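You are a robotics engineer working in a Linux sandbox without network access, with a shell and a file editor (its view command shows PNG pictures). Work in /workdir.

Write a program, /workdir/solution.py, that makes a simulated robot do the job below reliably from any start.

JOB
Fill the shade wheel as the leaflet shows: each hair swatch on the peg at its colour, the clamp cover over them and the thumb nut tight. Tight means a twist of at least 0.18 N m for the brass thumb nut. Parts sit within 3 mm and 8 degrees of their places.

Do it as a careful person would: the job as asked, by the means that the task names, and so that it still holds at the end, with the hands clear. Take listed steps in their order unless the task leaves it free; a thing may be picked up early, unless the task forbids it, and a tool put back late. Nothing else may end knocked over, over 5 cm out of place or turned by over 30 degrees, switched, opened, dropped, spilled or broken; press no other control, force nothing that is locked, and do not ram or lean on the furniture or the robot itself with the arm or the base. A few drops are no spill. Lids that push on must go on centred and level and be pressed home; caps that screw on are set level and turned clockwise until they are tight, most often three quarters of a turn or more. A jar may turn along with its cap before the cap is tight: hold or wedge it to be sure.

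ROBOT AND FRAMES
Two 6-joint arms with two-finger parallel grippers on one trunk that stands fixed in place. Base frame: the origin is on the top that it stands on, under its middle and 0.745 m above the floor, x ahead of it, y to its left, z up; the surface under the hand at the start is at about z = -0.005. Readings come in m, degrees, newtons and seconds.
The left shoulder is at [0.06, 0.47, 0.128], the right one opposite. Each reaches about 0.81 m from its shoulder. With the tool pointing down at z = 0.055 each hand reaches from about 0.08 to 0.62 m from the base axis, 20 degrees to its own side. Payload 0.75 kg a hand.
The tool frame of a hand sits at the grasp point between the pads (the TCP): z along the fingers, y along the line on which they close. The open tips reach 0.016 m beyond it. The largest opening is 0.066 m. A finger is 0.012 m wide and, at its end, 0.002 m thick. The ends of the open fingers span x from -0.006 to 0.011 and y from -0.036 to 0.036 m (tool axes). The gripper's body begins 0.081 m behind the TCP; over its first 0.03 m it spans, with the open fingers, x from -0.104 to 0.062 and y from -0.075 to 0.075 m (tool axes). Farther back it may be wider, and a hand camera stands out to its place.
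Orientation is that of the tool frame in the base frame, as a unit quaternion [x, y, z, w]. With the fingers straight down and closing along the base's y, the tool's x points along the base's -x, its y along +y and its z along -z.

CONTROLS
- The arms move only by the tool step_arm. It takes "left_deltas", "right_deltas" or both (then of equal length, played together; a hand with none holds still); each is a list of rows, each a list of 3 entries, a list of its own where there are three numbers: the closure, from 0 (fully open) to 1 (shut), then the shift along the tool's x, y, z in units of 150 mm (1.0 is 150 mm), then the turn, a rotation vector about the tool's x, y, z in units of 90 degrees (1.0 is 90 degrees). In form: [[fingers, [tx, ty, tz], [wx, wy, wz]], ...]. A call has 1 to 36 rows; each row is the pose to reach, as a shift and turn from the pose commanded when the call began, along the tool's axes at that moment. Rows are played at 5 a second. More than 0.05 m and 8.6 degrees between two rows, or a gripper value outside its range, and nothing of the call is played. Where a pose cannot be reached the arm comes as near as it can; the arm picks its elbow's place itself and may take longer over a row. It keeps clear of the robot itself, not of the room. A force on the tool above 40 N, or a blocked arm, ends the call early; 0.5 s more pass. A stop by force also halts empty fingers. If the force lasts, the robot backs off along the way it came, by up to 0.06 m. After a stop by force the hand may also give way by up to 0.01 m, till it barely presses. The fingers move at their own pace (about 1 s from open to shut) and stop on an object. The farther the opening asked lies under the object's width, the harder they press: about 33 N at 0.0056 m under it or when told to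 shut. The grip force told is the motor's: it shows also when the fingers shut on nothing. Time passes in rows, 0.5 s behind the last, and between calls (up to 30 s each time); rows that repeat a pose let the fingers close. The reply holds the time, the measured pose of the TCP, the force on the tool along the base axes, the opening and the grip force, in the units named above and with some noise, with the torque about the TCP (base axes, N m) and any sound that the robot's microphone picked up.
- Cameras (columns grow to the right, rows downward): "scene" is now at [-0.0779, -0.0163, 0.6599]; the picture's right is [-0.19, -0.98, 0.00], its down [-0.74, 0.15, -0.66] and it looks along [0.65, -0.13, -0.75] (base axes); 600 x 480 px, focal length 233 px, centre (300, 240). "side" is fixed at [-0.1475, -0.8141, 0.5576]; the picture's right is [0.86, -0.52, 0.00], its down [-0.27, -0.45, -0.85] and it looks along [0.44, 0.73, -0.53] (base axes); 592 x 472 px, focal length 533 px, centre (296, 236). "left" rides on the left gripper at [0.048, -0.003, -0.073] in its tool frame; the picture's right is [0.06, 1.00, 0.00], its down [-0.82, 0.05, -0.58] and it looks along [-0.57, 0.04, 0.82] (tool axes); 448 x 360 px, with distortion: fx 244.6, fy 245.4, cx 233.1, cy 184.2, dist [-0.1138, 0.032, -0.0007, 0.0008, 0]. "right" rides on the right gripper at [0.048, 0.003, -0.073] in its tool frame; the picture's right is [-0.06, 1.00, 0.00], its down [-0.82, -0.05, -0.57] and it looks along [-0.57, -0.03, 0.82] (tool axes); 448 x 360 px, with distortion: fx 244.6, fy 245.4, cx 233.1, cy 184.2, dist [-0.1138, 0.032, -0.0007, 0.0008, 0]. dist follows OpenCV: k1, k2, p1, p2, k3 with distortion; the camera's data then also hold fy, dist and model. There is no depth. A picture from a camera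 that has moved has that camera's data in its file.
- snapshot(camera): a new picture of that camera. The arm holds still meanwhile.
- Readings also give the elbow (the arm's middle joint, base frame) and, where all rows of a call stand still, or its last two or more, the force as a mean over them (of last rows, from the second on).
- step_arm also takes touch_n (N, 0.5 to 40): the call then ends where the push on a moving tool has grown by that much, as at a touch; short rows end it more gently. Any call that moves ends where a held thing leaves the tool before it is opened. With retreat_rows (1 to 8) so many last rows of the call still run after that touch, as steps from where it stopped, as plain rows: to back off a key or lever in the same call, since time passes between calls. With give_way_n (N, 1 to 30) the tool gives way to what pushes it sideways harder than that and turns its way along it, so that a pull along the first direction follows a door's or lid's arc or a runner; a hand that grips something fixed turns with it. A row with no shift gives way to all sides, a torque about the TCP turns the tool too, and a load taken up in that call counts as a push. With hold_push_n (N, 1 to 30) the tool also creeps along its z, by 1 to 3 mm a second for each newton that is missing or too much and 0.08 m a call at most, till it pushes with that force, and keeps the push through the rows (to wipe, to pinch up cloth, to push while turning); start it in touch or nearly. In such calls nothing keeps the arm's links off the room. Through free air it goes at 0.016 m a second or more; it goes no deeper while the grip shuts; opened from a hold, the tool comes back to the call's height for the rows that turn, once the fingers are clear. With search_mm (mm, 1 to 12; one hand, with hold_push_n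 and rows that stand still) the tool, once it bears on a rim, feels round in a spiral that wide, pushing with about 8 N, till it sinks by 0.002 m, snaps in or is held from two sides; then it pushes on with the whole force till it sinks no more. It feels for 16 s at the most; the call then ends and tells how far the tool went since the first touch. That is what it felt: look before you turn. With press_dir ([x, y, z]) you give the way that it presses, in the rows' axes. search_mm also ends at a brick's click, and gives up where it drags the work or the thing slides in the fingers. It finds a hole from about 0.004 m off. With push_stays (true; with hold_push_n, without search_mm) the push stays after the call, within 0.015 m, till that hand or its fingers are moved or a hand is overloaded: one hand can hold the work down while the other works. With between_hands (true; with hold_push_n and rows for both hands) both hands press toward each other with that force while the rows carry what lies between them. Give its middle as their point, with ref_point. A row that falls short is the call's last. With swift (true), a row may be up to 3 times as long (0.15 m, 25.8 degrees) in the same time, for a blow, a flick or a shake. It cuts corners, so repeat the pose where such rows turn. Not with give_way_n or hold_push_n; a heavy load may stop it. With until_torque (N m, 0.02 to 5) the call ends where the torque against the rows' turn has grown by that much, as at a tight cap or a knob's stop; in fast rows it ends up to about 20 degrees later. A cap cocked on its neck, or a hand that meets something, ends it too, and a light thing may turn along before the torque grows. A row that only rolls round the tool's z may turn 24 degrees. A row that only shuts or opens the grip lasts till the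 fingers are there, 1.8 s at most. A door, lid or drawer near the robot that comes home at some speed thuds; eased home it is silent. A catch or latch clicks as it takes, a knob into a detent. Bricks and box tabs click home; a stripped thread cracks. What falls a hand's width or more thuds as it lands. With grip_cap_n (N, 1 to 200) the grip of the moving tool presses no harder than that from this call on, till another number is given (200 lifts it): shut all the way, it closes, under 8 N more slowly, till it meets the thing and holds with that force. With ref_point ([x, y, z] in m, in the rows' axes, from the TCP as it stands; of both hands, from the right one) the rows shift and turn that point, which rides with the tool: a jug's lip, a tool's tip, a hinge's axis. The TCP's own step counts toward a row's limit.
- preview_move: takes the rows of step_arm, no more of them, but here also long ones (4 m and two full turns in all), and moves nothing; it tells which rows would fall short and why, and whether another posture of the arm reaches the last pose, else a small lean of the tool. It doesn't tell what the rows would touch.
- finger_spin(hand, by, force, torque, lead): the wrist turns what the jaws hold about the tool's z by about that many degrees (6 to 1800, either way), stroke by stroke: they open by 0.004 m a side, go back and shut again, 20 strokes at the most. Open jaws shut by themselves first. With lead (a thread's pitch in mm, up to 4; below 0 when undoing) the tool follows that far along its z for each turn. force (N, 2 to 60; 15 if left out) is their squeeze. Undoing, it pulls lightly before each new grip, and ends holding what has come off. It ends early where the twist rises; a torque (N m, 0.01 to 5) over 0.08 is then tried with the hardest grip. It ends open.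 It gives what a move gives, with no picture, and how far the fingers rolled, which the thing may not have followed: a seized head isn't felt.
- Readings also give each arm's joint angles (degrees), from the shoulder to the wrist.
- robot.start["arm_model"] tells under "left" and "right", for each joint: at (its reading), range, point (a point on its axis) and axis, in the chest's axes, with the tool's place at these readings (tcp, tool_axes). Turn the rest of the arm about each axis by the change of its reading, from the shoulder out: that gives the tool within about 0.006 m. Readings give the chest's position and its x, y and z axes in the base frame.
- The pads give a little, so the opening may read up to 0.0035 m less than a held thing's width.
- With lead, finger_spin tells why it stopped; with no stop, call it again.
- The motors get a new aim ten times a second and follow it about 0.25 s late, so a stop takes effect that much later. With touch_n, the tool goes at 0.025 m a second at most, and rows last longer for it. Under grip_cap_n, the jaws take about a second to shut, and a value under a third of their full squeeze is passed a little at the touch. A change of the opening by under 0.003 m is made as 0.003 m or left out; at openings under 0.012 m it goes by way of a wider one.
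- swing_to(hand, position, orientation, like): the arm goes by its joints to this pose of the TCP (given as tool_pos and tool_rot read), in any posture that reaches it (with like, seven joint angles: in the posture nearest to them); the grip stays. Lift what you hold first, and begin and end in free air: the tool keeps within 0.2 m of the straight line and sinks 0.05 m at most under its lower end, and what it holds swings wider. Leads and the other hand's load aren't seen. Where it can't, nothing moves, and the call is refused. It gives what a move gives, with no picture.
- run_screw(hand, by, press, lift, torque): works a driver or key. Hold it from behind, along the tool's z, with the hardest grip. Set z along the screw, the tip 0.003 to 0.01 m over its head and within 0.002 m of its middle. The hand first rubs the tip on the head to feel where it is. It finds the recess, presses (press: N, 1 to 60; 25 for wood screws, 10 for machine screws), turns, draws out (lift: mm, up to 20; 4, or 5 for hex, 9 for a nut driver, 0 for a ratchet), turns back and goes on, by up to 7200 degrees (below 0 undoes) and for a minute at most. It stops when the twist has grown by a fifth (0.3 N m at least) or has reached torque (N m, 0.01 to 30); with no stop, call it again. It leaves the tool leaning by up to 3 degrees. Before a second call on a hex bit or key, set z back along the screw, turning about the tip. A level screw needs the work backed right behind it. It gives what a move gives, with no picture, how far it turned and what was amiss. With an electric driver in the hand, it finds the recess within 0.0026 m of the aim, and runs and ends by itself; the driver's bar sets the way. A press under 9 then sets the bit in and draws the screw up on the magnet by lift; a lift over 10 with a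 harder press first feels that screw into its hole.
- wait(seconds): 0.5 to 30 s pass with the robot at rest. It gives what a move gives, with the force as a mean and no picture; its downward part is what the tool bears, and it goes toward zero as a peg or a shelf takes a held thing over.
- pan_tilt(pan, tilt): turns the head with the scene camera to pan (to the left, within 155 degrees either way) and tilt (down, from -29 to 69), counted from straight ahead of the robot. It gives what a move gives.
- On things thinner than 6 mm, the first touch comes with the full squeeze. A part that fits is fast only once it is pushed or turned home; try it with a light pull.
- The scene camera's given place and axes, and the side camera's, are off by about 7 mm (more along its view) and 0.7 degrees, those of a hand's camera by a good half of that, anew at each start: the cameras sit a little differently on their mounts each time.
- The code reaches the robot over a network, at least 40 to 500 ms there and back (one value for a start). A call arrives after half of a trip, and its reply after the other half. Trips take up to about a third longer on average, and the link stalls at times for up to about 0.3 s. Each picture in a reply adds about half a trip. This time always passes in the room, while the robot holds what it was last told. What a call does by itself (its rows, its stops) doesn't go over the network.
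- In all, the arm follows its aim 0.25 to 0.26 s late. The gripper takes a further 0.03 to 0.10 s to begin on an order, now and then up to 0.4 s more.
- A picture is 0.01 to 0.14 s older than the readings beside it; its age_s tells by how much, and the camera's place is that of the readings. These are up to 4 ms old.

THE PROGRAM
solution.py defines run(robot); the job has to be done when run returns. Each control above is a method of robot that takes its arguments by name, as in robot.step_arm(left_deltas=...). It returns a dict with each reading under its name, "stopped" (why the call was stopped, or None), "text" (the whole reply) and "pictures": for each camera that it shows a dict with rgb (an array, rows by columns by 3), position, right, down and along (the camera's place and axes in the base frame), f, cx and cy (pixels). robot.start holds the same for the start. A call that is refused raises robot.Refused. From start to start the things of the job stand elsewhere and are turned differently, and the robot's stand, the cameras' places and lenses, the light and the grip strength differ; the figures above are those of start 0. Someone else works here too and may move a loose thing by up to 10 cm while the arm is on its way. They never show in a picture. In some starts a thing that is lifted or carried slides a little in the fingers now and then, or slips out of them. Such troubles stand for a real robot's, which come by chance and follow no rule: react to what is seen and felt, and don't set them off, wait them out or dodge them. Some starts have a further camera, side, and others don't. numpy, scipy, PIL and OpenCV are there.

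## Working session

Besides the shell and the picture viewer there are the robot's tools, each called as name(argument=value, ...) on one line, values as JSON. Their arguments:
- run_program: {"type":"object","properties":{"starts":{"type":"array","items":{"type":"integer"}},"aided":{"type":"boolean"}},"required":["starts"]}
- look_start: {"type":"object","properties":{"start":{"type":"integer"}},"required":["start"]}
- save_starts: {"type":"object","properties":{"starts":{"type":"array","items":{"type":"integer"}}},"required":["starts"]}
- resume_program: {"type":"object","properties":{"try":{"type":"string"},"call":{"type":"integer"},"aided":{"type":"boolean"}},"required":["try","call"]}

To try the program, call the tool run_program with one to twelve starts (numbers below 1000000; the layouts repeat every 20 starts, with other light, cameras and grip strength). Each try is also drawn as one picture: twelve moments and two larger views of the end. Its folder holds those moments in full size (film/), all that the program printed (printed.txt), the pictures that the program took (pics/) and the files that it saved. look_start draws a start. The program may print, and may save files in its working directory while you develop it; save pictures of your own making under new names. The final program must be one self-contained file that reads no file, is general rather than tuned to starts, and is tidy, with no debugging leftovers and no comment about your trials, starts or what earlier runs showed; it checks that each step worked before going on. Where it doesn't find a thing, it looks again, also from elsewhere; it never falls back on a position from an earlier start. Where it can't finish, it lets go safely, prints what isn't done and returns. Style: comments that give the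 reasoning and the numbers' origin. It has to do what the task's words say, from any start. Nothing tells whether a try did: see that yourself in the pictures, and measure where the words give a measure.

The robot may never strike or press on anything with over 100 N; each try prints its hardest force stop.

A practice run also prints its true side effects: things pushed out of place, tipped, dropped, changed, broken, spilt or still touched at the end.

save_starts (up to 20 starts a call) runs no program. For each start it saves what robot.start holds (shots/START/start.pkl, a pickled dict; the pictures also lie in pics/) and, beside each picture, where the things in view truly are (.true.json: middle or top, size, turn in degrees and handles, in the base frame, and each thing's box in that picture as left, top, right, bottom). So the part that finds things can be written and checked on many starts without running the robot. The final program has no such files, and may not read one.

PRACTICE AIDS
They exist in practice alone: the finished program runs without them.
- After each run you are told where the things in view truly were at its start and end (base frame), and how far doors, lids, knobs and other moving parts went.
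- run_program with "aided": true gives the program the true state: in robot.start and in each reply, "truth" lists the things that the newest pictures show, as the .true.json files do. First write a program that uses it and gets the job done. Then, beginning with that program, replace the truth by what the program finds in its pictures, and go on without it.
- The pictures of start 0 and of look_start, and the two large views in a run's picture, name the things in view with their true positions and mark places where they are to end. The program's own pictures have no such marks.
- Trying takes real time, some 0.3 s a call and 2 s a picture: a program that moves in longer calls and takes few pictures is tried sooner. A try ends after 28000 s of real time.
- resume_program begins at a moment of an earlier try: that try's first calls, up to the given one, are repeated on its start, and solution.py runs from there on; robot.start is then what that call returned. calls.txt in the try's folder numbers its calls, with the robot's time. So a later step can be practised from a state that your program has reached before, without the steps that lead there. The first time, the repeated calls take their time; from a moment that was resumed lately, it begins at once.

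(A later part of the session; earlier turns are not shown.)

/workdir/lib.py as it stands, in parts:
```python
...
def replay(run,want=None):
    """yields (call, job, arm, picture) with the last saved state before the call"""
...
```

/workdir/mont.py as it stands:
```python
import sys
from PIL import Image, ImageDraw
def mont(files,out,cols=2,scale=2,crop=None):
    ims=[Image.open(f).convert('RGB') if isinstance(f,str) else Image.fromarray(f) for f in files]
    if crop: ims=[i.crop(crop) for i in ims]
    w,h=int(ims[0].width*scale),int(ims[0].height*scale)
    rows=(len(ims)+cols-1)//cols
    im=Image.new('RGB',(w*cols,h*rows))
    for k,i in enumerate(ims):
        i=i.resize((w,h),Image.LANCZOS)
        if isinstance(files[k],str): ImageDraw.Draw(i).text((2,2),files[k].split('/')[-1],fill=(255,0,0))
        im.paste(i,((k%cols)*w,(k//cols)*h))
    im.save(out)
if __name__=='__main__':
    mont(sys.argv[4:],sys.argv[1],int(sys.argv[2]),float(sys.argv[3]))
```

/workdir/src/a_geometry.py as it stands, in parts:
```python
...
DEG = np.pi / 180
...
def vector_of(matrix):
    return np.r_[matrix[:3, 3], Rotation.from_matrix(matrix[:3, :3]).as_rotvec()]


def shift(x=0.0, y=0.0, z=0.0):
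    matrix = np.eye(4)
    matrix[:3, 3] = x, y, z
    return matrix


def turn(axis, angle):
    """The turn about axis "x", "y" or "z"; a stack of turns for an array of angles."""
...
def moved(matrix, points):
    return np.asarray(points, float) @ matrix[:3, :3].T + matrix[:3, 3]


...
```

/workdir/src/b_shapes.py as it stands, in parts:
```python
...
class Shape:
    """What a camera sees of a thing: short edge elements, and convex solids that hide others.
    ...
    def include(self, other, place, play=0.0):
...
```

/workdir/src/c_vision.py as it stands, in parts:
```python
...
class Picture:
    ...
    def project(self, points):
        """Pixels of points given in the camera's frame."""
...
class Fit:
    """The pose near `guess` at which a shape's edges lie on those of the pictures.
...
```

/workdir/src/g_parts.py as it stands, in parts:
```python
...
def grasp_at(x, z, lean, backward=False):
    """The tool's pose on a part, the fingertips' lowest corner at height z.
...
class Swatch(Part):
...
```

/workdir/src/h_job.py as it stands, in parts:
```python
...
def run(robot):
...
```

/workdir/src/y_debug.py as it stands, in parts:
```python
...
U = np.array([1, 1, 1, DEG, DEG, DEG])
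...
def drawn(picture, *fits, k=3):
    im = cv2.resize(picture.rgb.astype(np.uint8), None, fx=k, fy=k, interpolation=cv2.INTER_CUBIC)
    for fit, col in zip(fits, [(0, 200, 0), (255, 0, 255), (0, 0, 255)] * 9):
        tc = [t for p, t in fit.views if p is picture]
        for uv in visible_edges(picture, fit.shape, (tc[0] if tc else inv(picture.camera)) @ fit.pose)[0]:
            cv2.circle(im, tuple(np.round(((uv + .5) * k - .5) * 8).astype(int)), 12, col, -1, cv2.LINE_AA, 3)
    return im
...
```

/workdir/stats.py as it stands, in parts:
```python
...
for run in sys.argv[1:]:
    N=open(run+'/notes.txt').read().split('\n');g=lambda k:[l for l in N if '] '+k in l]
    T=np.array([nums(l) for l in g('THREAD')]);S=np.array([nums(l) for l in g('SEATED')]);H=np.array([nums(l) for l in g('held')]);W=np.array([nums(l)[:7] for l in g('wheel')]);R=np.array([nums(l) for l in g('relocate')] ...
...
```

```bash
cd /workdir && grep "STOP\|twists" -A1 runs/020_start27/notes.txt | cut -c1-260; cat > hv.py <<'EOF'
from lib import *
import re
def at(shape,c):
    s=Shape();s.include(shape,shift(*-c));return s
c=np.array([28.5,0,0]);S=at(Swatch.shape,c)
for run,calls in(('runs/020_start36',(254,258,260,264,288,292,294,300,304,308)),('runs/020_start31',(375,379,381,385)),('runs/019_start25',(42,46,48,53))):
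    N=open(run+'/notes.txt').read();hs=[int(x) for x in re.findall(r'\[(\d+) \d+s\] held',N)]
    for i,j,a,p in replay(run,[h for h in hs if min(abs(h-np.array(calls)))<3]):
        lean=[int(l) for n,l in re.findall(r'\[(\d+) \d+s\]   grasp \w+ \((-?\d+)',N) if int(n)<i][-1]
        g=inv(grasp_at(28.5,1.3,lean));o=[]
        for pitch in(0,5,10):
            f=max((Fit(S,[p],g@shift(*c)@shift(z=z)@turn('y',pitch*DEG),(1.5,.7,1.5,DEG,1.5*DEG,DEG),a.mount) for z in(0,1.5)),key=lambda f:f.count)
            v=vector_of(inv(g@shift(*c))@f.pose)/U;o+=[np.round(v[[0,2,4]],1).tolist(),f.count,'|']
        print(run[-2:],i,lean,*o,np.sqrt(np.diag(inv(f.information)))[[0,2,4]]/U[[0,2,4]])
EOF
python3 hv.py; python3 - <<'EOF'
from lib import *
ims=[]
for i,j,a,p in replay('runs/020_start31',(35,214)): ims.append(cv2.resize(p.rgb.astype(np.uint8),None,fx=1.3,fy=1.3))
cv2.imwrite('/tmp/a.png',np.hstack(ims)[...,::-1])
EOF
```

```text
[592 646s] twists -368.17 [ 0.00  0.00  0.00 -0.01  0.02  0.05 -0.03  0.04  0.02  0.05  0.01  0.01  0.05 -0.01  0.05  0.04  0.11  0.03  0.05  0.04  0.07  0.11  0.04  0.06  0.05  0.04  0.01  0.03  0.06  0.05  0.05  0.09  0.06
  0.07  0.14  0.31  0.31]
36 254 -10 [-0.2, 0.2, 0.7] 35 | [-0.2, 0.2, 1.0] 35 | [-2.3, -1.4, 8.6] 23 | [0.59 1.11 2.21]
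36 258 -10 [-0.0, -0.2, 0.4] 24 | [-1.7, 3.1, 3.4] 29 | [0.1, 0.9, 10.2] 17 | [0.64 0.56 0.79]
36 260 -10 [-1.8, 2.4, 1.6] 34 | [-2.1, 2.7, 2.0] 36 | [-1.1, 2.0, 10.3] 18 | [0.45 0.49 0.70]
36 264 -10 [-0.0, 1.4, 1.7] 27 | [-1.0, 1.0, 6.2] 33 | [-1.2, 1.2, 6.7] 32 | [0.30 0.41 0.38]
36 266 -10 [-0.5, 3.1, 1.4] 27 | [-0.8, 0.5, 6.0] 27 | [-1.6, 2.0, 7.4] 30 | [0.31 0.43 0.37]
36 288 -10 [-0.1, -0.5, 0.7] 36 | [-0.8, 0.5, 1.7] 31 | [0.5, -2.0, 10.5] 18 | [0.63 0.58 0.71]
36 292 -10 [-0.4, -0.1, 0.6] 30 | [-1.3, 0.9, 1.6] 31 | [-3.8, 3.0, 6.7] 29 | [0.38 0.43 0.73]
36 294 -10 [-1.4, 1.1, 1.6] 35 | [-1.6, 1.3, 2.0] 38 | [0.3, 2.5, 4.7] 22 | [0.46 0.75 0.60]
36 301 -10 [-1.3, 0.7, 1.3] 35 | [-1.7, 1.3, 2.0] 36 | [0.3, -1.6, 9.3] 20 | [0.39 0.44 0.65]
36 303 -10 [-1.1, 1.0, 1.1] 38 | [-1.7, 1.3, 2.4] 37 | [0.5, -1.6, 9.2] 21 | [0.37 0.41 0.61]
36 308 -10 [-0.3, 3.3, 1.2] 32 | [-0.4, -0.6, 6.6] 35 | [-0.6, -0.5, 7.0] 37 | [0.31 0.38 0.38]
36 310 -10 [-0.4, 2.7, 2.8] 33 | [-0.7, -0.3, 7.6] 31 | [-0.8, -0.2, 8.0] 32 | [0.30 0.36 0.38]
31 375 -10 [0.0, 0.0, 0.7] 37 | [-0.2, 0.3, 1.1] 37 | [0.4, -1.2, 10.0] 18 | [0.41 0.43 0.63]
31 379 -10 [0.2, -0.2, 0.9] 33 | [-0.0, -0.2, 1.6] 31 | [-0.6, 0.0, 3.2] 29 | [0.32 0.39 0.57]
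31 381 -10 [-1.1, 0.9, 1.2] 33 | [-1.5, 1.4, 1.9] 34 | [-0.8, 0.1, 4.1] 27 | [0.30 0.38 0.57]
31 385 -10 [-0.2, 0.1, 4.3] 36 | [-0.5, 0.3, 4.7] 35 | [-0.9, 0.8, 5.3] 32 | [0.33 0.39 0.39]
31 387 -10 [-1.0, 0.7, 4.4] 31 | [-1.5, 1.2, 5.0] 29 | [-0.5, 0.3, 5.2] 31 | [0.27 0.37 0.39]
25 42 -20 [-0.2, -0.3, 0.3] 38 | [-0.3, -0.3, 0.7] 37 | [1.7, -2.4, 6.8] 21 | [0.36 0.34 0.53]
25 46 -20 [-0.1, -0.4, -0.0] 34 | [-0.3, -0.3, 0.5] 34 | [1.3, -1.8, 7.0] 19 | [0.54 0.46 0.48]
25 48 -20 [-1.6, 1.1, 0.8] 35 | [-1.8, 1.2, 1.2] 34 | [-0.3, -0.5, 10.1] 19 | [0.48 0.40 0.50]
25 53 -20 [-0.6, -0.0, 5.7] 38 | [-0.7, -0.0, 5.9] 38 | [-0.9, 0.1, 6.2] 38 | [0.27 0.28 0.31]
```

View /tmp/a.png

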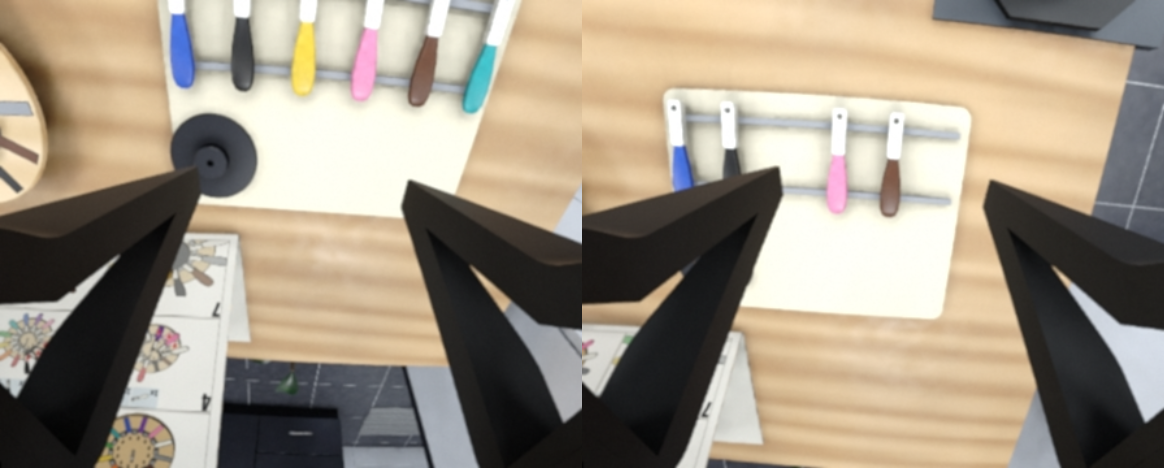

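```bash
cd /workdir && cat > hv2.py <<'EOF'
from lib import *
ims=[]
for run,calls,lean in(('runs/020_start36',(254,260,294),-10),('runs/019_start25',(48,),-20)):
    for i,j,a,p in replay(run,calls):
        g=inv(grasp_at(28.5,1.3,lean))@shift(28.5-.2)@turn('y',.5*DEG)@shift(-28.5)
        f=Fit(Swatch.shape,[p],g,(.01,.7,.01,DEG,.01*DEG,DEG),a.mount)
        uv=p.project(moved(inv(a.mount)@f.pose,(12,0,4))).astype(int);k=5
        im=drawn(p,f,k=k);ims.append(im[(uv[1]-65)*k:(uv[1]+85)*k,(uv[0]-30)*k:(uv[0]+30)*k])
cv2.imwrite('/tmp/a.png',np.hstack(ims)[...,::-1])
EOF
python3 hv2.py
```

```text
(no output)
```

View /tmp/a.png

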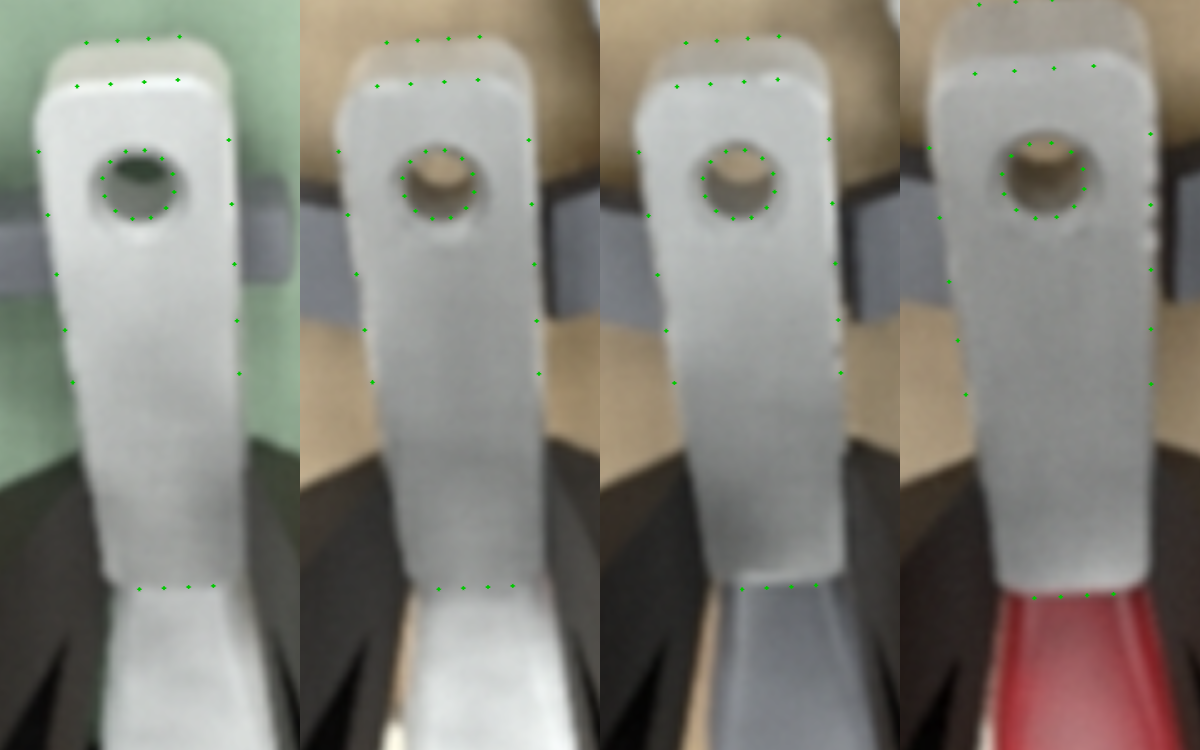

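```bash
cd /workdir && wc -l src/*.py && cat src/a_geometry.py src/b_shapes.py src/c_vision.py
```

```text
   73 src/a_geometry.py
  157 src/b_shapes.py
  160 src/c_vision.py
   96 src/d_find.py
  210 src/e_arm.py
  213 src/f_cell.py
   98 src/g_parts.py
  498 src/h_job.py
   46 src/y_debug.py
 1551 total
"""Fill the shade wheel: twelve swatches on their pegs, the clamp cover, the thumb nut.

The arms are soft and their readings are centimetres off, while a hole forgives less than 2 mm.
So everything rests on the hand cameras:

1. Each arm calibrates its joint offsets and its camera mount on the wheel's printed stripes.
2. A part is located by fitting its outline to the edges in the pictures: where it lies, in the
   fingers and on the wheel.
3. It is lowered in small corrected steps, let go, and looked at again; if it isn't seated it is
   taken up anew. A part that one arm can't both take and place is handed over on the table.

Lengths are in mm and angles in radians; a pose is a 4 x 4 matrix.
"""
import itertools
from contextlib import suppress

import cv2
import numpy as np
from numpy.linalg import inv, norm
from scipy.optimize import least_squares, linear_sum_assignment
from scipy.spatial.transform import Rotation
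from scipy.special import ndtr

# ---------------------------------------------------------------------------------- geometry

DEG = np.pi / 180
X, Y, Z = np.eye(3)


def pose(vector):
    """The pose for a shift followed by a rotation vector (six numbers)."""
    matrix = np.eye(4)
    matrix[:3, :3] = cv2.Rodrigues(np.array(vector[3:], float))[0]
    matrix[:3, 3] = vector[:3]
    return matrix


def vector_of(matrix):
    return np.r_[matrix[:3, 3], Rotation.from_matrix(matrix[:3, :3]).as_rotvec()]


def shift(x=0.0, y=0.0, z=0.0):
    matrix = np.eye(4)
    matrix[:3, 3] = x, y, z
    return matrix


def turn(axis, angle):
    """The turn about axis "x", "y" or "z"; a stack of turns for an array of angles."""
    i, j = {"x": (1, 2), "y": (2, 0), "z": (0, 1)}[axis]
    matrix = np.zeros(np.shape(angle) + (4, 4)) + np.eye(4)
    matrix[..., i, i] = matrix[..., j, j] = np.cos(angle)
    matrix[..., j, i] = np.sin(angle)
    matrix[..., i, j] = -np.sin(angle)
    return matrix


def moved(matrix, points):
    return np.asarray(points, float) @ matrix[:3, :3].T + matrix[:3, 3]


def unit(vectors):
    return vectors / (norm(vectors, axis=-1, keepdims=True) + 1e-12)


def heading(matrix):
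    return np.arctan2(matrix[..., 1, 0], matrix[..., 0, 0])


def levelled(matrix):
    return shift(*matrix[:3, 3]) @ turn("z", heading(matrix))


# ------------------------------------------------------------------------------ the things' shapes
# Sizes were triangulated from close pictures of the hand cameras.

class Shape:
    """What a camera sees of a thing: short edge elements, and convex solids that hide others.

    An element has a point, a tangent (anticlockwise round the thing, seen from above) and:
    wall    how far above (+) or below (-) it the other edge of an upright face runs
    radius  how far a rounded side stands out from the point
    ink     the width of a dark line printed along it
    level   the top of the solid it belongs to; only higher solids can hide it
    play    how far from there it may truly lie
    """
    TRAITS = dict(wall=0.0, radius=0.0, ink=0.0, level=0.0, play=0.1)

    def __init__(self):
        self.elements = np.zeros((0, 6 + len(self.TRAITS)))
        self.solids = []

    def add(self, points, tangents, **traits):
        values = [np.broadcast_to(traits.get(name, usual), len(points))
                  for name, usual in self.TRAITS.items()]
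        tangents = np.broadcast_to(unit(tangents), np.shape(points))
        self.elements = np.vstack([self.elements, np.column_stack([points, tangents, *values])])

    def line(self, start, end, count, **traits):
        self.add(np.linspace(start, end, count), np.subtract(end, start), **traits)

    def ring(self, size, height, count, **traits):
        points = circle(size, height, count)
        self.add(points, np.cross(Z, points), **traits)

    def prism(self, corners, foot, top):
        self.solids.append(np.array([[x, y, z] for x, y, *_ in corners for z in (foot, top)]))

    def include(self, other, place, play=0.0):
        elements = other.elements.copy()
        elements[:, :3] = moved(place, elements[:, :3])
        elements[:, 3:6] = elements[:, 3:6] @ place[:3, :3].T
        elements[:, -2:] += place[2, 3], play
        self.elements = np.vstack([self.elements, elements])
        self.solids += [moved(place, solid) for solid in other.solids]


def circle(radius, height, count):
    angles = (np.arange(count) + 0.5) * 2 * np.pi / count
    return np.c_[radius * np.cos(angles), radius * np.sin(angles), np.full(count, height)]


P = dict(s0=48.3, s1=88.5, sw=5.4, rim=91.0, b0=46.0, b1=56.0, bh=4.7, bw=7.7, stud=2.5,
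         t0=-6.8, t1=33.0, tw=5.85, hole=2.3, hz=6.9, h0=5.3, h1=7.5, h2=9.15, h3=9.7, h4=9.3, h5=6.8,
         hr=3.8, he=88.0, hm=4.3, cr=43.1, ct=3, br=16, bt=15, ch=3.1, nr=15.5, nh=3.1)
DISC_HEIGHT = 43.0      # of the wheel's face above the table
STUD_HEIGHT = 35.0      # above the wheel's face, like the pegs'
PEG_HEIGHT = 7.0
PEG_CIRCLE = 36.0
COVER_SEAT = 8.0        # on the swatches' tabs
NUT_START = 30.0        # where the loose nut rests on the thread
NUT_SEAT = 24.0         # on the cover's boss, screwed down
PITCH = 1.0             # of the M6 stud
SLOTS = turn("z", -30 * DEG * np.arange(12))    # clockwise from red, in the leaflet's order
# The colours of the stripes and of the hair, as the cameras show them in neutral light.
COLOURS = dict(red=(205, 50, 55), orange=(240, 130, 50), yellow=(240, 205, 60),
               green=(75, 165, 80), teal=(50, 175, 180), blue=(70, 100, 205),
               purple=(135, 70, 175), pink=(240, 140, 185), white=(245, 242, 232),
               grey=(160, 160, 163), brown=(105, 62, 45), black=(45, 45, 45))
WOOD = (230, 195, 150)


def wheel_shape():
    """The empty wheel: origin in the middle of its face, x along the red stripe."""
    sector, block, wheel = Shape(), Shape(), Shape()
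    for side in (1, -1):
        sector.line((60, P['sw'] * side, 0), (85, P['sw'] * side, 0), 4, ink=0.5)
        sector.line((48, P['bw'] * side, P['bh']), (53, P['bw'] * side, P['bh']), 2, level=4.7, play=0.3)
        wheel.add(np.outer([8, 12, 16, 24, 28, 32], Z), side * Z, radius=P['stud'], level=STUD_HEIGHT, play=0.2)
    for radius in (P['s0'], P['s1']):
        sector.line((radius, -2.7, 0), (radius, 2.7, 0), 3, ink=0.5)
    block.line((P['b0'], 2, P['bh']), (P['b0'], -2, P['bh']), 2, wall=-4.7, level=4.7, play=0.2)
    block.line((P['b1'], -4, P['bh']), (P['b1'], 4, P['bh']), 3, wall=-4.7, level=4.7, play=0.2)
    block.prism([(46, -5), (46, 5), (56, -7.5), (56, 7.5)], 0, 4.7)
    sector.include(block, turn("z", 15 * DEG))
    for slot in SLOTS:
        wheel.include(sector, slot)
    wheel.ring(P['rim'], -1, 60, wall=-5, radius=1, play=0.5)
    wheel.prism(circle(3, 0, 6), 0, STUD_HEIGHT)
    return wheel


def swatch_shape():
    """A swatch: origin at the foot of its hole, x along the hair."""
    swatch = Shape()
    t0, t1, tw = P['t0'], P['t1'], P['tw']
    for height, wall in ((8, -8), (0, 8)):
        swatch.line((-3, -tw, height), (30, -tw, height), 9, wall=wall, level=8)
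        swatch.line((30, tw, height), (-3, tw, height), 9, wall=wall, level=8)
        swatch.line((t0, 3, height), (t0, -3, height), 4, wall=wall, level=8)
    swatch.line((t1, -3, 8), (t1, 3, 8), 4, level=8, play=0.3)
    swatch.ring(P['hole'], P['hz'], 12, level=8)
    # The hair's outline at half height, drawn in by the 2 mm to which its side is rounded.
    side = np.c_[[36, 47, 58, 69, 78, 85], np.array([P['h%d' % i] for i in range(6)]) - P['hr'], np.full(6, P['hm'])]
    for chain in (side * (1, -1, 1), side[::-1]):
        for a, b in zip(chain, chain[1:]):
            swatch.line(0.75 * a + 0.25 * b, 0.25 * a + 0.75 * b, 2, radius=P['hr'], level=8, play=0.7)
    swatch.line((P['he'] - P['hr'], -2, P['hm']), (P['he'] - P['hr'], 2, P['hm']), 3, radius=P['hr'], level=8, play=0.7)
    swatch.prism([(-7, -6), (-7, 6), (33, -6), (33, 6)], 0, 8)
    swatch.prism([(33, -4.5), (33, 4.5), (69, -10), (69, 10), (87, -5), (87, 5)], 1, 7)
    return swatch


def cover_shape():
    """The clamp cover, a disc with a boss: origin at the foot of its hole."""
    cover = Shape()
    cover.ring(P['cr'] - 1.5, P['ct'] / 2, 64, radius=1.5, level=4, play=0.2)
    cover.ring(P['br'], P['bt'], 10, wall=-12, level=16, play=0.2)
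    cover.ring(P['ch'], P['bt'], 6, level=16)
    cover.prism(circle(43, 0, 24), 0, 4)
    cover.prism(circle(15, 0, 12), 4, 16)
    return cover


def seated_cover_shape():
    """On the wheel, the cover's dark rim stands out only where it crosses the white tabs."""
    cover, points = Shape(), circle(P['cr'] - 1.7, P['ct'] / 2, 120)
    points = points[np.isin(np.arange(120) % 10, (0, 1, 8, 9))]
    cover.add(points, np.cross(Z, points), radius=1.5, play=0.2)
    return cover


def nut_shape():
    """The thumb nut: origin at the foot of its hole."""
    nut = Shape()
    nut.ring(14.7, 16, 24, level=16, play=5)    # knurled: good for finding it, not for measuring
    nut.ring(3.15, 16, 16, level=16)
    nut.prism(circle(16, 0, 12), 0, 16)
    return nut


# A finger's outline as its camera sees it, in the tool frame with the gripper shut: from the
# knuckle to the tip, along the tip's edge, and back up the inner side.
FINGER = np.array([(30.4, 20.0, -47.9), (17.1, 20.5, -25.9), (8.9, 1.2, 16.1), (8.9, -0.25, 16.1),
                   (-0.9, -0.3, 15.9), (-27.4, 7.2, -56.2)])


def finger_outlines(opening):
    return [(FINGER + opening / 2 * Y) * (1, side, 1) for side in (1, -1)]


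def fingers_shape(opening):
    fingers = Shape()
    for corners in finger_outlines(opening):
        for first, begin, end, count in ((1, 0.3, 0.93, 8), (3, 0.25, 0.8, 4), (4, 0.08, 0.7, 10)):
            side = corners[first + 1] - corners[first]
            fingers.line(corners[first] + begin * side, corners[first] + end * side, count)
    return fingers


# ------------------------------------------------------------------------------------ seeing

class Picture:
    """One picture with its lens. `camera` is the camera's pose; `hidden` marks covered pixels."""

    def __init__(self, data):
        self.rgb = data["rgb"].astype(np.float32)
        self.camera = shift(*1000 * np.asarray(data["position"]))
        axes = np.transpose([data["right"], data["down"], data["along"]])
        self.camera[:3, :3] = Rotation.from_matrix(axes).as_matrix()
        self.focal = np.array([data["f"], data.get("fy", data["f"])])
        self.centre = np.array([data["cx"], data["cy"]]) - 0.5      # counted from pixel middles
        self.lens = np.asarray(data.get("dist", np.zeros(5)))
        self.hidden = np.zeros(self.rgb.shape[:2], np.uint8)
        self.joints = self.tint = None      # given by the arm that carries the camera

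    def project(self, points):
        """Pixels of points given in the camera's frame."""
        depth = np.maximum(points[..., 2], 1.0)
        x, y = points[..., 0] / depth, points[..., 1] / depth
        k1, k2, p1, p2, _ = self.lens
        r2 = np.minimum(x * x + y * y, 3.0)     # the polynomial holds only near the picture
        gain = 1 + r2 * (k1 + r2 * k2) + 2 * np.clip(p1 * y + p2 * x, -0.1, 0.1)
        return np.stack([x * gain + p2 * r2, y * gain + p1 * r2], -1) * self.focal + self.centre

    def pixels(self, points):
        """Pixels of points given in the base frame."""
        return self.project(moved(inv(self.camera), points))

    def shows(self, pixels):
        inside = np.all((pixels > 3) & (pixels < np.array(self.hidden.shape[::-1]) - 4), axis=-1)
        return inside & (sample(self.hidden, pixels) == 0)

    def hide(self, polygon):
        """Mark a polygon, and the 4 px beside it that an edge search would run into."""
        polygon = np.clip(polygon, -5000, 5000).round().astype(np.int32)
        cv2.fillPoly(self.hidden, [polygon], 255)
        cv2.polylines(self.hidden, [polygon], True, 255, 8)

    def hull(self, points):
        return cv2.convexHull(np.clip(self.project(points), -5000, 5000).round().astype(np.int32))


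def sample(image, pixels):
    """The image's values at an array of pixels, interpolated."""
    flat = pixels.reshape(-1, 2).astype(np.float32)
    rows = np.pad(flat, ((0, 512 - len(flat) % 512), (0, 0))).reshape(-1, 512, 2)
    values = cv2.remap(image, rows, None, cv2.INTER_LINEAR, borderMode=cv2.BORDER_REPLICATE)
    values = values.reshape((-1,) + image.shape[2:])[:len(flat)]
    return values.reshape(pixels.shape[:-1] + image.shape[2:])


def visible_edges(picture, shape, view):
    """The elements that show when the shape has the pose `view` in the camera's frame.

    Gives their pixels, their normals in the picture, how many pixels each moves along its normal
    for a change of the pose, and their ink and play in pixels.
    """
    points, tangents = shape.elements[:, :3], shape.elements[:, 3:6]
    wall, radius, ink, level, play = shape.elements[:, 6:].T
    outward = unit(np.cross(points - inv(view)[:3, 3], tangents))
    points = points + radius[:, None] * outward
    pixels, ahead, aside = picture.project(
        moved(view, [points, points + 0.1 * tangents, points + 0.1 * outward]))
    normals = unit((ahead - pixels)[:, ::-1] * (-1, 1))
    scale = np.sum((aside - pixels) * normals, 1) / 0.1
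    tops = np.zeros(picture.hidden.shape, np.float32)
    for solid in sorted(shape.solids, key=lambda corners: corners[:, 2].max()):
        cv2.fillConvexPoly(tops, picture.hull(moved(view, solid)), float(solid[:, 2].max()))
    covered = sample(cv2.dilate(tops, np.ones((5, 5))), pixels) > level + 2
    # A wall's foot shows only from its own side, and two edges under 3 px apart blur into one.
    other = scale * wall * outward[:, 2]
    distinct = np.where(wall > 0, other < -3, (other < 0.7) | (other > 3))
    keep = picture.shows(pixels) & distinct & ~covered
    slopes = scale[:, None] * np.c_[outward, np.cross(points, outward)]
    ink = ink * scale * norm(outward[:, :2], axis=1)
    return pixels[keep], normals[keep], slopes[keep], ink[keep], (play * scale)[keep]


def edge_profiles(picture, pixels, normals, ink, reach):
    """How much the picture looks like an edge (0 to 1) at each half pixel along the normals."""
    steps = np.arange(-2 * reach - 6, 2 * reach + 7) / 2
    track = pixels[:, None] + normals[:, None] * steps[:, None]
    along = (normals[:, ::-1] * (-1, 1))[:, None]
    colours = sample(picture.rgb, np.array([track - along, track, track + along])).mean(0)
    # Model of a 6 px window: two flat colours, blurred by 0.75 px, with ink (grey 45) between.
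    windows = np.lib.stride_tricks.sliding_window_view(colours - 45.0, 13, axis=1)
    x = np.arange(-6, 7) / 2
    sides = np.stack([ndtr((sign * x - ink[:, None] / 2) / 0.75) for sign in (1, -1)], 2)
    flat = np.sum(windows.sum(3) ** 2, 2) / 13
    explained = np.sum((windows @ np.linalg.qr(sides)[0][:, None]) ** 2, (2, 3)) - flat
    # The added 1500 halves the score of a step of 12 grey levels, which is about the wood's grain.
    return np.maximum(explained, 0) / (np.sum(windows ** 2, (2, 3)) - flat + 1500)


class Fit:
    """The pose near `guess` at which a shape's edges lie on those of the pictures.

    `spread` is how far the guess may be off, along and about its own axes; `in_hand` fits in the
    tool's frame, given the camera's mount. `support` is the share of the visible elements that
    found an edge, `count` their number, and `information` the inverse covariance of the pose.
    """

    def __init__(self, shape, pictures, guess, spread, mount=None):
        self.shape, self.pose, self.spread = shape, guess, np.asarray(spread, float)
        self.views = [(picture, inv(picture.camera if mount is None else mount))
                      for picture in pictures]
        self.support, self.count, self.information = 0.0, 0, np.zeros((6, 6))
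        slopes = self.measure(1)[0]
        if len(slopes) < 12:
            return
        reach = 2.5 * np.percentile(norm(slopes * self.spread, axis=1), 90)
        self.search(int(np.clip(reach, 4, 40)))
        for reach in (4, 2, 2):
            self.refine(guess, reach)

    def measure(self, reach):
        found = []
        for picture, to_camera in self.views:
            pixels, normals, slopes, ink, play = visible_edges(
                picture, self.shape, to_camera @ self.pose)
            found.append((slopes, edge_profiles(picture, pixels, normals, ink, reach), play))
        return [np.concatenate(column) for column in zip(*found)]

    def search(self, reach):
        """Try random poses, ever closer round the best, on ever sharper profiles."""
        slopes, profiles, _ = self.measure(reach)
        random, best = np.random.default_rng(0), np.zeros((1, 6))
        for width in (1.0, 0.5, 0.3, 0.15, 0.08):
            tries = best[random.integers(len(best), size=1000)]
            tries = np.vstack([best, tries + width * random.normal(size=(1000, 6))])
            slack = 1 + 2 * int(width * reach / 4 + 1)
            blurred = cv2.blur(cv2.dilate(profiles ** 3, np.ones((1, slack))), (slack, 1))
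            columns = np.rint(2 * (tries * self.spread) @ slopes.T).astype(int) + 2 * reach
            scores = blurred[np.arange(len(slopes)), np.clip(columns, 0, 4 * reach)].mean(1)
            best = tries[np.argsort(0.004 * np.sum(tries ** 2, 1) - scores)[:12]]
        self.pose = self.pose @ pose(best[0] * self.spread)

    def refine(self, guess, reach):
        """Least squares on the nearest edges, with little weight for those that don't agree."""
        slopes, profiles, play = self.measure(reach)
        steps = np.arange(-2 * reach, 2 * reach + 1) / 2
        column = np.argmax((profiles * (1 - 0.3 * (steps / reach) ** 2))[:, 1:-1], 1) + 1
        before, peak, after = (profiles[np.arange(len(column)), column + i] for i in (-1, 0, 1))
        between = 0.5 * (before - after) / np.minimum(before - 2 * peak + after, -1e-9)
        offsets = steps[column] + np.clip(between, -1, 1) / 2
        real = (peak > 0.35) & (abs(between) < 1.5)
        noise = np.hypot(0.4, play)     # px; generous, as neighbouring elements err together
        prior, drift, step = np.diag(self.spread ** -2), vector_of(inv(guess) @ self.pose), np.zeros(6)
        for _ in range(8):
            misses = (offsets - slopes @ step) / noise
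            weights = real / noise ** 2 / (1 + (misses / (0.7 * reach)) ** 2) ** 2
            self.information = (slopes.T * weights) @ slopes
            step = np.linalg.solve(self.information + prior,
                                   (slopes.T * weights) @ offsets - prior @ drift)
        self.pose = self.pose @ pose(step)
        self.count = int(np.sum(real & (abs(misses) < 1.6)))
        self.support = self.count / max(len(real), 12)
```

```bash
cd /workdir && cat src/d_find.py src/e_arm.py
```

```text
# ----------------------------------------------------------------------------------- finding

def plan_view(picture, height, cell):
    """The picture redrawn as a map of the table at that height: colours, validity, positions."""
    x, y = np.mgrid[20:620:cell, -700:700:cell]     # all that the arms can reach
    points = np.stack([x, y, np.full(x.shape, height)], -1)
    pixels = picture.pixels(points)
    seen = picture.shows(pixels) & (unit(points - picture.camera[:3, 3])[..., 2] < -0.5)
    left, top, width, length = cv2.boundingRect(seen.astype(np.uint8))
    part = np.s_[top:top + length + 1, left:left + width + 1]
    return sample(picture.rgb, pixels[part]), seen[part], points[part]


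def spot_wheel(picture, height, filled=0):
    """The rough pose of the wheel with so many swatches on it, and how well its drawing matches."""
    cell, half = 3, 31
    colours, seen, points = plan_view(picture, height, cell)
    colours[~seen] = np.median(colours[seen], 0)
    colours = cv2.copyMakeBorder(cv2.blur(colours, (3, 3)), *[half] * 4, cv2.BORDER_REPLICATE)
    bars = [(slot, 48, 88, 5, colour) for slot, colour in zip(SLOTS, COLOURS.values())]
    for slot, *_, colour in bars[:filled]:
        bars += [(slot, 44, 69, 6, COLOURS["white"]), (slot, 69, 124, 7, colour)]
    matches = []
    for yaw in np.arange(0, 360, 4) * DEG:
        drawing = np.full((cell * (2 * half + 1),) * 2 + (3,), WOOD, np.float32)
        for slot, inner, outer, side, colour in bars:
            bar = [(inner, -side, 0), (outer, -side, 0), (outer, side, 0), (inner, side, 0)]
            corners = moved(turn("z", yaw) @ slot, bar)[:, 1::-1] + len(drawing) // 2
            cv2.fillConvexPoly(drawing, corners.round().astype(np.int32), colour)
        drawing = cv2.blur(drawing, (7, 7))[1::cell, 1::cell]
        scores = cv2.matchTemplate(colours, drawing, cv2.TM_CCOEFF_NORMED) * seen
        best = np.unravel_index(scores.argmax(), scores.shape)
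        matches.append((shift(*points[best]) @ turn("z", yaw), scores[best]))
    return max(matches, key=lambda match: match[1])


LEAFLET_LEAN = 28 * DEG     # an A3 sheet, 420 by 297, on a stand


def spot_leaflet(picture, table):
    """The leaflet's pose: origin in the middle of its foot, z up the sheet, x out of its back."""
    paper = cv2.blur(picture.rgb.min(2), (3, 3))
    borders = []
    for inset in (8, -8):
        width, foot, top = 210 - inset, inset, 297 - inset
        borders.append([(0, y, z) for y in np.linspace(-190, 190, 12) for z in (foot, foot, top)]
                       + [(0, y, z) for z in np.linspace(20, 277, 6) for y in (-width, width)])
    places = np.mgrid[250:700:5, -400:400:10, 0:1].reshape(3, -1).T + table * Z
    matches = []
    for yaw in np.arange(-40, 41, 2) * DEG:
        sheet = turn("z", yaw) @ turn("y", LEAFLET_LEAN)
        inner, outer = sample(paper, picture.pixels(
            moved(sheet, borders)[:, None] + places[:, None]))
        scores = np.clip(inner - outer, -40, 40).mean(1)
        matches.append((shift(*places[scores.argmax()]) @ sheet, scores.max() / 40))
    return max(matches, key=lambda match: match[1])


def spot_outlines(picture, shape, middle, height, yaws):
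    """Rough poses, best first, at which a shape seems to lie flat with its foot at that height."""
    cell, half = 1.5, 36
    colours, seen, points = plan_view(picture, height + middle[2], cell)
    # Squared gradients tell an edge's direction whichever side is brighter; all but faint ones
    # count alike.
    field = np.sum((cv2.Sobel(colours, -1, 0, 1) + 1j * cv2.Sobel(colours, -1, 1, 0)) ** 2, 2)
    field = np.pad(field / (abs(field) + 100.0 ** 2) * seen, half)
    size = [cv2.getOptimalDFTSize(length) for length in field.shape]
    spectrum = np.fft.fft2(field, size)
    edges = shape.elements[shape.elements[:, 6] <= 0]
    outward = np.cross(edges[:, 3:6], Z)
    outline = (edges[:, :3] + edges[:, 7:8] * outward - middle) @ (1, 1j, 0) / cell
    scores = []
    for spin in np.exp(1j * yaws):
        across = [np.exp(-(np.arange(-half, half + 1) - axis[:, None]) ** 2 / 1.5)
                  for axis in ((outline * spin).real, (outline * spin).imag)]
        template = (across[0].T * (outward @ (1, 1j, 0) * spin) ** 2) @ across[1]
        match = np.fft.ifft2(spectrum * np.fft.fft2(template.astype(np.complex64), size).conj())
        scores.append(match.real[:len(seen), :seen.shape[1]] / (1.5 * np.pi * len(edges)))
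    best, which = np.max(scores, 0), np.argmax(scores, 0)
    peaks = np.argwhere((best == cv2.dilate(best, np.ones((7, 7)))) & (best > 0.28))
    peaks = sorted(map(tuple, peaks), key=lambda peak: -best[peak])[:24]
    return [shift(*points[peak]) @ turn("z", yaws[which[peak]]) @ shift(*-middle) for peak in peaks]



def spot_bare_table(picture, table, radius):
    """Points with nothing but wood within that radius. Most of the map is wood, so that is its median."""
    cell = 5
    colours, seen, points = plan_view(picture, table, cell)
    tone = np.log(cv2.blur(colours, (2, 2)) + 20)
    tone -= np.median(tone[seen], 0)
    light = tone.mean(2)
    bare = seen & (abs(light) < 0.45) & (norm(tone - light[..., None], axis=2) < 0.15)  # past the grain
    room = cell * cv2.distanceTransform(np.pad(bare, 1).astype(np.uint8), cv2.DIST_L2, 5)[1:-1, 1:-1]
    return points[::3, ::3][room[::3, ::3] > radius]

# ---------------------------------------------------------------------------------- the arms

class Setback(Exception):
    """A step didn't work; the part is looked for and tried again."""


class Stopped(Setback):
    """The robot ended a move early."""


class WheelLost(Setback):
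    """A picture that should show the wheel doesn't."""


DOWN = turn("y", np.pi)         # the tool pointing down
TIP = np.array([4.0, 0, 16])    # the middle between the fingertips' edges, in the tool frame
FULL_OPENING = 66.0
# How far the task's description says the camera mounts may be off, and the joints.
MOUNT_SPREAD = np.array([3, 3, 3, 0.4 * DEG, 0.4 * DEG, 0.4 * DEG])
JOINT_SPREAD = 2 * DEG


def despite_friction(move):
    """Take a move up again after a stop by force with the arm almost straight: friction alone
    then reads as nearly the 40 N that stop it."""
    def repeated(arm, *arguments, **options):
        for _ in range(2):
            try:
                return move(arm, *arguments, **options)
            except Stopped as stop:
                note("STOP", stop, norm(arm.wrist(arm.told())))
                if "force" not in str(stop) or norm(arm.wrist(arm.told())) < 555:
                    raise
        return move(arm, *arguments, **options)
    return repeated


class Arm:
    """One arm. It takes and gives true poses, and turns them into the robot's own reckoning."""
    CRANK, UPPER, FORE, HAND = 59.55, 300.0, 300.0, 199.75      # links, from the arm_model
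    REAL_JOINTS = [0, 1, 3, 4, 5, 6]                            # the third reading is a dummy
    # Commanded minus read angle of each joint, identified from moves in free air. The rows: a fixed
    # part, per mm of the wrist's lever, and per sine of the hand's lean outward and sideways.
    SAG = DEG * np.array([(0, 0.28, -0.37, 0, 0, 0), (0, -0.0035, 0, 0, 0, 0),
                          (0, -0.17, -0.05, 0, -0.19, 0), (0, 0, 0, 0.48, 0, 0)])
    DEAD_BAND = DEG * np.array([(0.15, 0.3, 0.48, 0.12, 0.22, 0.2), (0, 0.00184, 0, 0, 0, 0)])

    def __init__(self, robot, hand):
        self.robot, self.hand, self.reading = robot, hand, robot.start
        model = robot.start["arm_model"][hand]
        self.shoulder = 1000 * np.add(model["point"][1], robot.start["chest position"])
        sense = np.sign(model["axis"][0][2])        # the left arm counts its rolls mirrored
        self.signs = np.array([sense, 1, 1, sense, 1, sense])
        self.limits = np.array(model["range"])[self.REAL_JOINTS] * DEG
        self.told_mounts = [inv(self.told()) @ Picture(robot.start["pictures"][hand]).camera]
        self.mount = self.told_mounts[0]    # the camera's true pose in the tool frame
        self.offsets = np.zeros(6)          # true joint angles minus read ones
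        self.aim = self.told()              # the pose last commanded
        self.closure = 0.0
        self.tint = np.ones(3)              # how its camera shows grey

    # Kinematics; both directions also take stacks.

    def forward(self, joints):
        waist, shoulder, elbow, forearm, wrist, roll = np.moveaxis(joints, -1, 0)
        return (shift(*self.shoulder) @ turn("z", waist) @ turn("y", shoulder)
                @ shift(self.CRANK, 0, self.UPPER) @ turn("y", elbow) @ shift(z=self.FORE)
                @ turn("z", forearm) @ turn("y", wrist) @ turn("z", roll) @ shift(z=self.HAND))

    def wrist(self, tool):
        """The wrist's centre, from the shoulder."""
        return tool[..., :3, 3] - self.HAND * tool[..., :3, 2] - self.shoulder

    def inverse(self, tool):
        """Joint angles with the elbow up; out of reach, the arm comes out straight."""
        x, y, z = np.moveaxis(self.wrist(tool), -1, 0)
        upper, crank = np.hypot(self.CRANK, self.UPPER), np.arctan2(self.CRANK, self.UPPER)
        bend = np.arccos(np.clip((x * x + y * y + z * z - upper ** 2 - self.FORE ** 2)
                                 / (2 * upper * self.FORE), -1, 1))
        lean = (np.arctan2(np.hypot(x, y), z)
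                - np.arctan2(self.FORE * np.sin(bend), upper + self.FORE * np.cos(bend)))
        waist = np.arctan2(y, x)
        rest = turn("y", -lean - bend) @ turn("z", -waist) @ tool
        return np.stack([waist, lean - crank, bend + crank,
                         np.arctan2(rest[..., 1, 2], rest[..., 0, 2]),
                         np.arccos(np.clip(rest[..., 2, 2], -1, 1)),
                         np.arctan2(rest[..., 2, 1], -rest[..., 2, 0])], -1)

    def told(self):
        matrix = shift(*1000 * np.array(self.reading[self.hand + "_tool_pos"]))
        matrix[:3, :3] = Rotation.from_quat(self.reading[self.hand + "_tool_rot"]).as_matrix()
        return matrix

    def joints(self):
        return self.inverse(self.told())

    def tool(self):
        return self.forward(self.joints() + self.offsets)

    def opening(self):
        return 1000 * self.reading[self.hand + "_opening"]

    def holds(self, width):
        return abs(self.opening() - width + 1.5) < 2.5      # the pads give 1.5 mm

    def strain(self, tools):
        """0 for easy poses, growing toward a straight arm or a joint's end; inf if out of reach."""
        joints = self.inverse(tools) - self.offsets
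        room = np.minimum(joints - self.limits[:, 0], self.limits[:, 1] - joints).min(-1) / DEG
        room = np.minimum(room, joints[..., 4] / DEG - 20)      # a straight wrist is singular
        reach = norm(self.wrist(tools), axis=-1)                # 606 with the arm straight
        cost = (np.maximum(reach - 520, 0) / 32) ** 2 + (np.maximum(12 - room, 0) / 8) ** 2
        return np.where((room < 3) | (reach > 598) | (reach < 170), np.inf, cost)

    def raised(self, tool, height):
        """The pose lifted to at least that height, and drawn in as far as the reach demands."""
        tool = shift(z=max(height - tool[2, 3], 0)) @ tool
        wrist = self.wrist(tool)
        excess = norm(wrist[:2]) - np.sqrt(595 ** 2 - wrist[2] ** 2)
        return shift(*-max(excess, 0) * unit(wrist[:2])) @ tool

    # Commands.

    def command(self, joints, sides=0.0):
        """The pose to command for these joint readings (also stacked).

        A joint hangs below its command, and friction holds it until the command is ahead by a dead
        band. `sides` is the way each joint has to go, from -1 to 1; 0 leaves it at rest.
        """
        tool = self.forward(joints)
        lever = norm(self.wrist(tool)[..., :2], axis=-1, keepdims=True)
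        lean = (turn("z", -joints[..., 0]) @ tool)[..., :2, 2]
        loads = np.concatenate([np.ones_like(lever), lever, lean], -1)
        return self.forward(joints + loads @ self.SAG + loads[..., :2] @ self.DEAD_BAND * sides)

    def order(self, aim, control, **arguments):
        """Make a call that should end at the commanded pose `aim`."""
        try:
            self.reading = getattr(self.robot, control)(**arguments)
        except self.robot.Refused as refusal:
            raise Setback(f"the {self.hand} arm refused: {refusal}") from None
        self.aim = aim
        if self.reading["stopped"]:
            self.aim = None
            raise Stopped(self.reading["stopped"])

    def play(self, aims, **options):
        """Go through these commanded poses, one per row."""
        if self.aim is None:    # rows count from the commanded pose, which a stop leaves unknown
            self.swing(self.joints() + self.offsets)
        steps = [vector_of(inv(self.aim) @ aim) for aim in aims]
        rows = [[self.closure, (step[:3] / 150).tolist(), (step[3:] / (90 * DEG)).tolist()]
                for step in steps]
        self.order(aims[-1], "step_arm", **{self.hand + "_deltas": rows}, **options)

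    @despite_friction
    def swing(self, joints):
        """Go to these true joint angles, along a straight line in joint space."""
        aim, like = self.command(joints - self.offsets), np.zeros(7)
        like[self.REAL_JOINTS] = (joints - self.offsets) * self.signs / DEG
        self.order(aim, "swing_to", hand=self.hand, position=(aim[:3, 3] / 1000).tolist(),
                   orientation=Rotation.from_matrix(aim[:3, :3]).as_quat().tolist(), like=like.tolist())

    @despite_friction
    def slide(self, goal, pace=15.0):
        """Move the tool straight to a pose, by `pace` a row."""
        start = self.tool()
        step = vector_of(inv(start) @ goal)
        count = int(max(norm(step[:3]) / pace, norm(step[3:]) / (4 * DEG))) + 1
        path = self.inverse(np.array([start @ pose(part) for part in np.linspace(0, step, count + 1)]))
        sides = np.clip(np.diff(path, axis=0) / (0.08 * DEG), -1, 1)
        self.play(self.command(path[1:] - self.offsets, sides))

    @despite_friction
    def grip(self, opening, **options):
        """Let the joints rest, then set the fingers; a row that only does this waits for them."""
        self.play([self.command(self.joints())])
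        self.closure = 1 - opening / FULL_OPENING
        self.play([self.aim], **options)

    def roll(self, angle, **options):
        """Turn the last joint alone, clockwise as seen from above; a row may take 24 degrees."""
        angles = np.linspace(0, angle, int(abs(angle) / (22 * DEG)) + 2)[1:]
        self.play(self.aim @ turn("z", angles), **options)

    def twist(self):
        """The torque, in N m, that resists a clockwise roll of the upright tool."""
        return self.reading[self.hand + "_ft_torque"][2]

    # Its camera.

    def told_mount(self):
        """The mount that the robot assumes; a median, as the readings are rounded."""
        return pose(np.median([vector_of(mount) for mount in self.told_mounts], 0))

    def look(self):
        picture = Picture(self.robot.snapshot(camera=self.hand)["pictures"][self.hand])
        if len(self.told_mounts) < 40:
            self.told_mounts.append(inv(self.told()) @ picture.camera)
        picture.joints = self.inverse(picture.camera @ inv(self.told_mount()))
        picture.camera = self.forward(picture.joints + self.offsets) @ self.mount
        picture.tint = self.tint
        for corners in finger_outlines(self.opening()):
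            corners = np.vstack([corners[0] * (1, 4, 1), corners, corners[-1] * (2, 1, 1.4),
                                 corners[-1] * (1, 12, 1)])
            outline = np.linspace(corners[:-1], corners[1:], 6, axis=1).reshape(-1, 3)
            picture.hide(picture.project(moved(inv(self.mount), outline)))
        return picture
```

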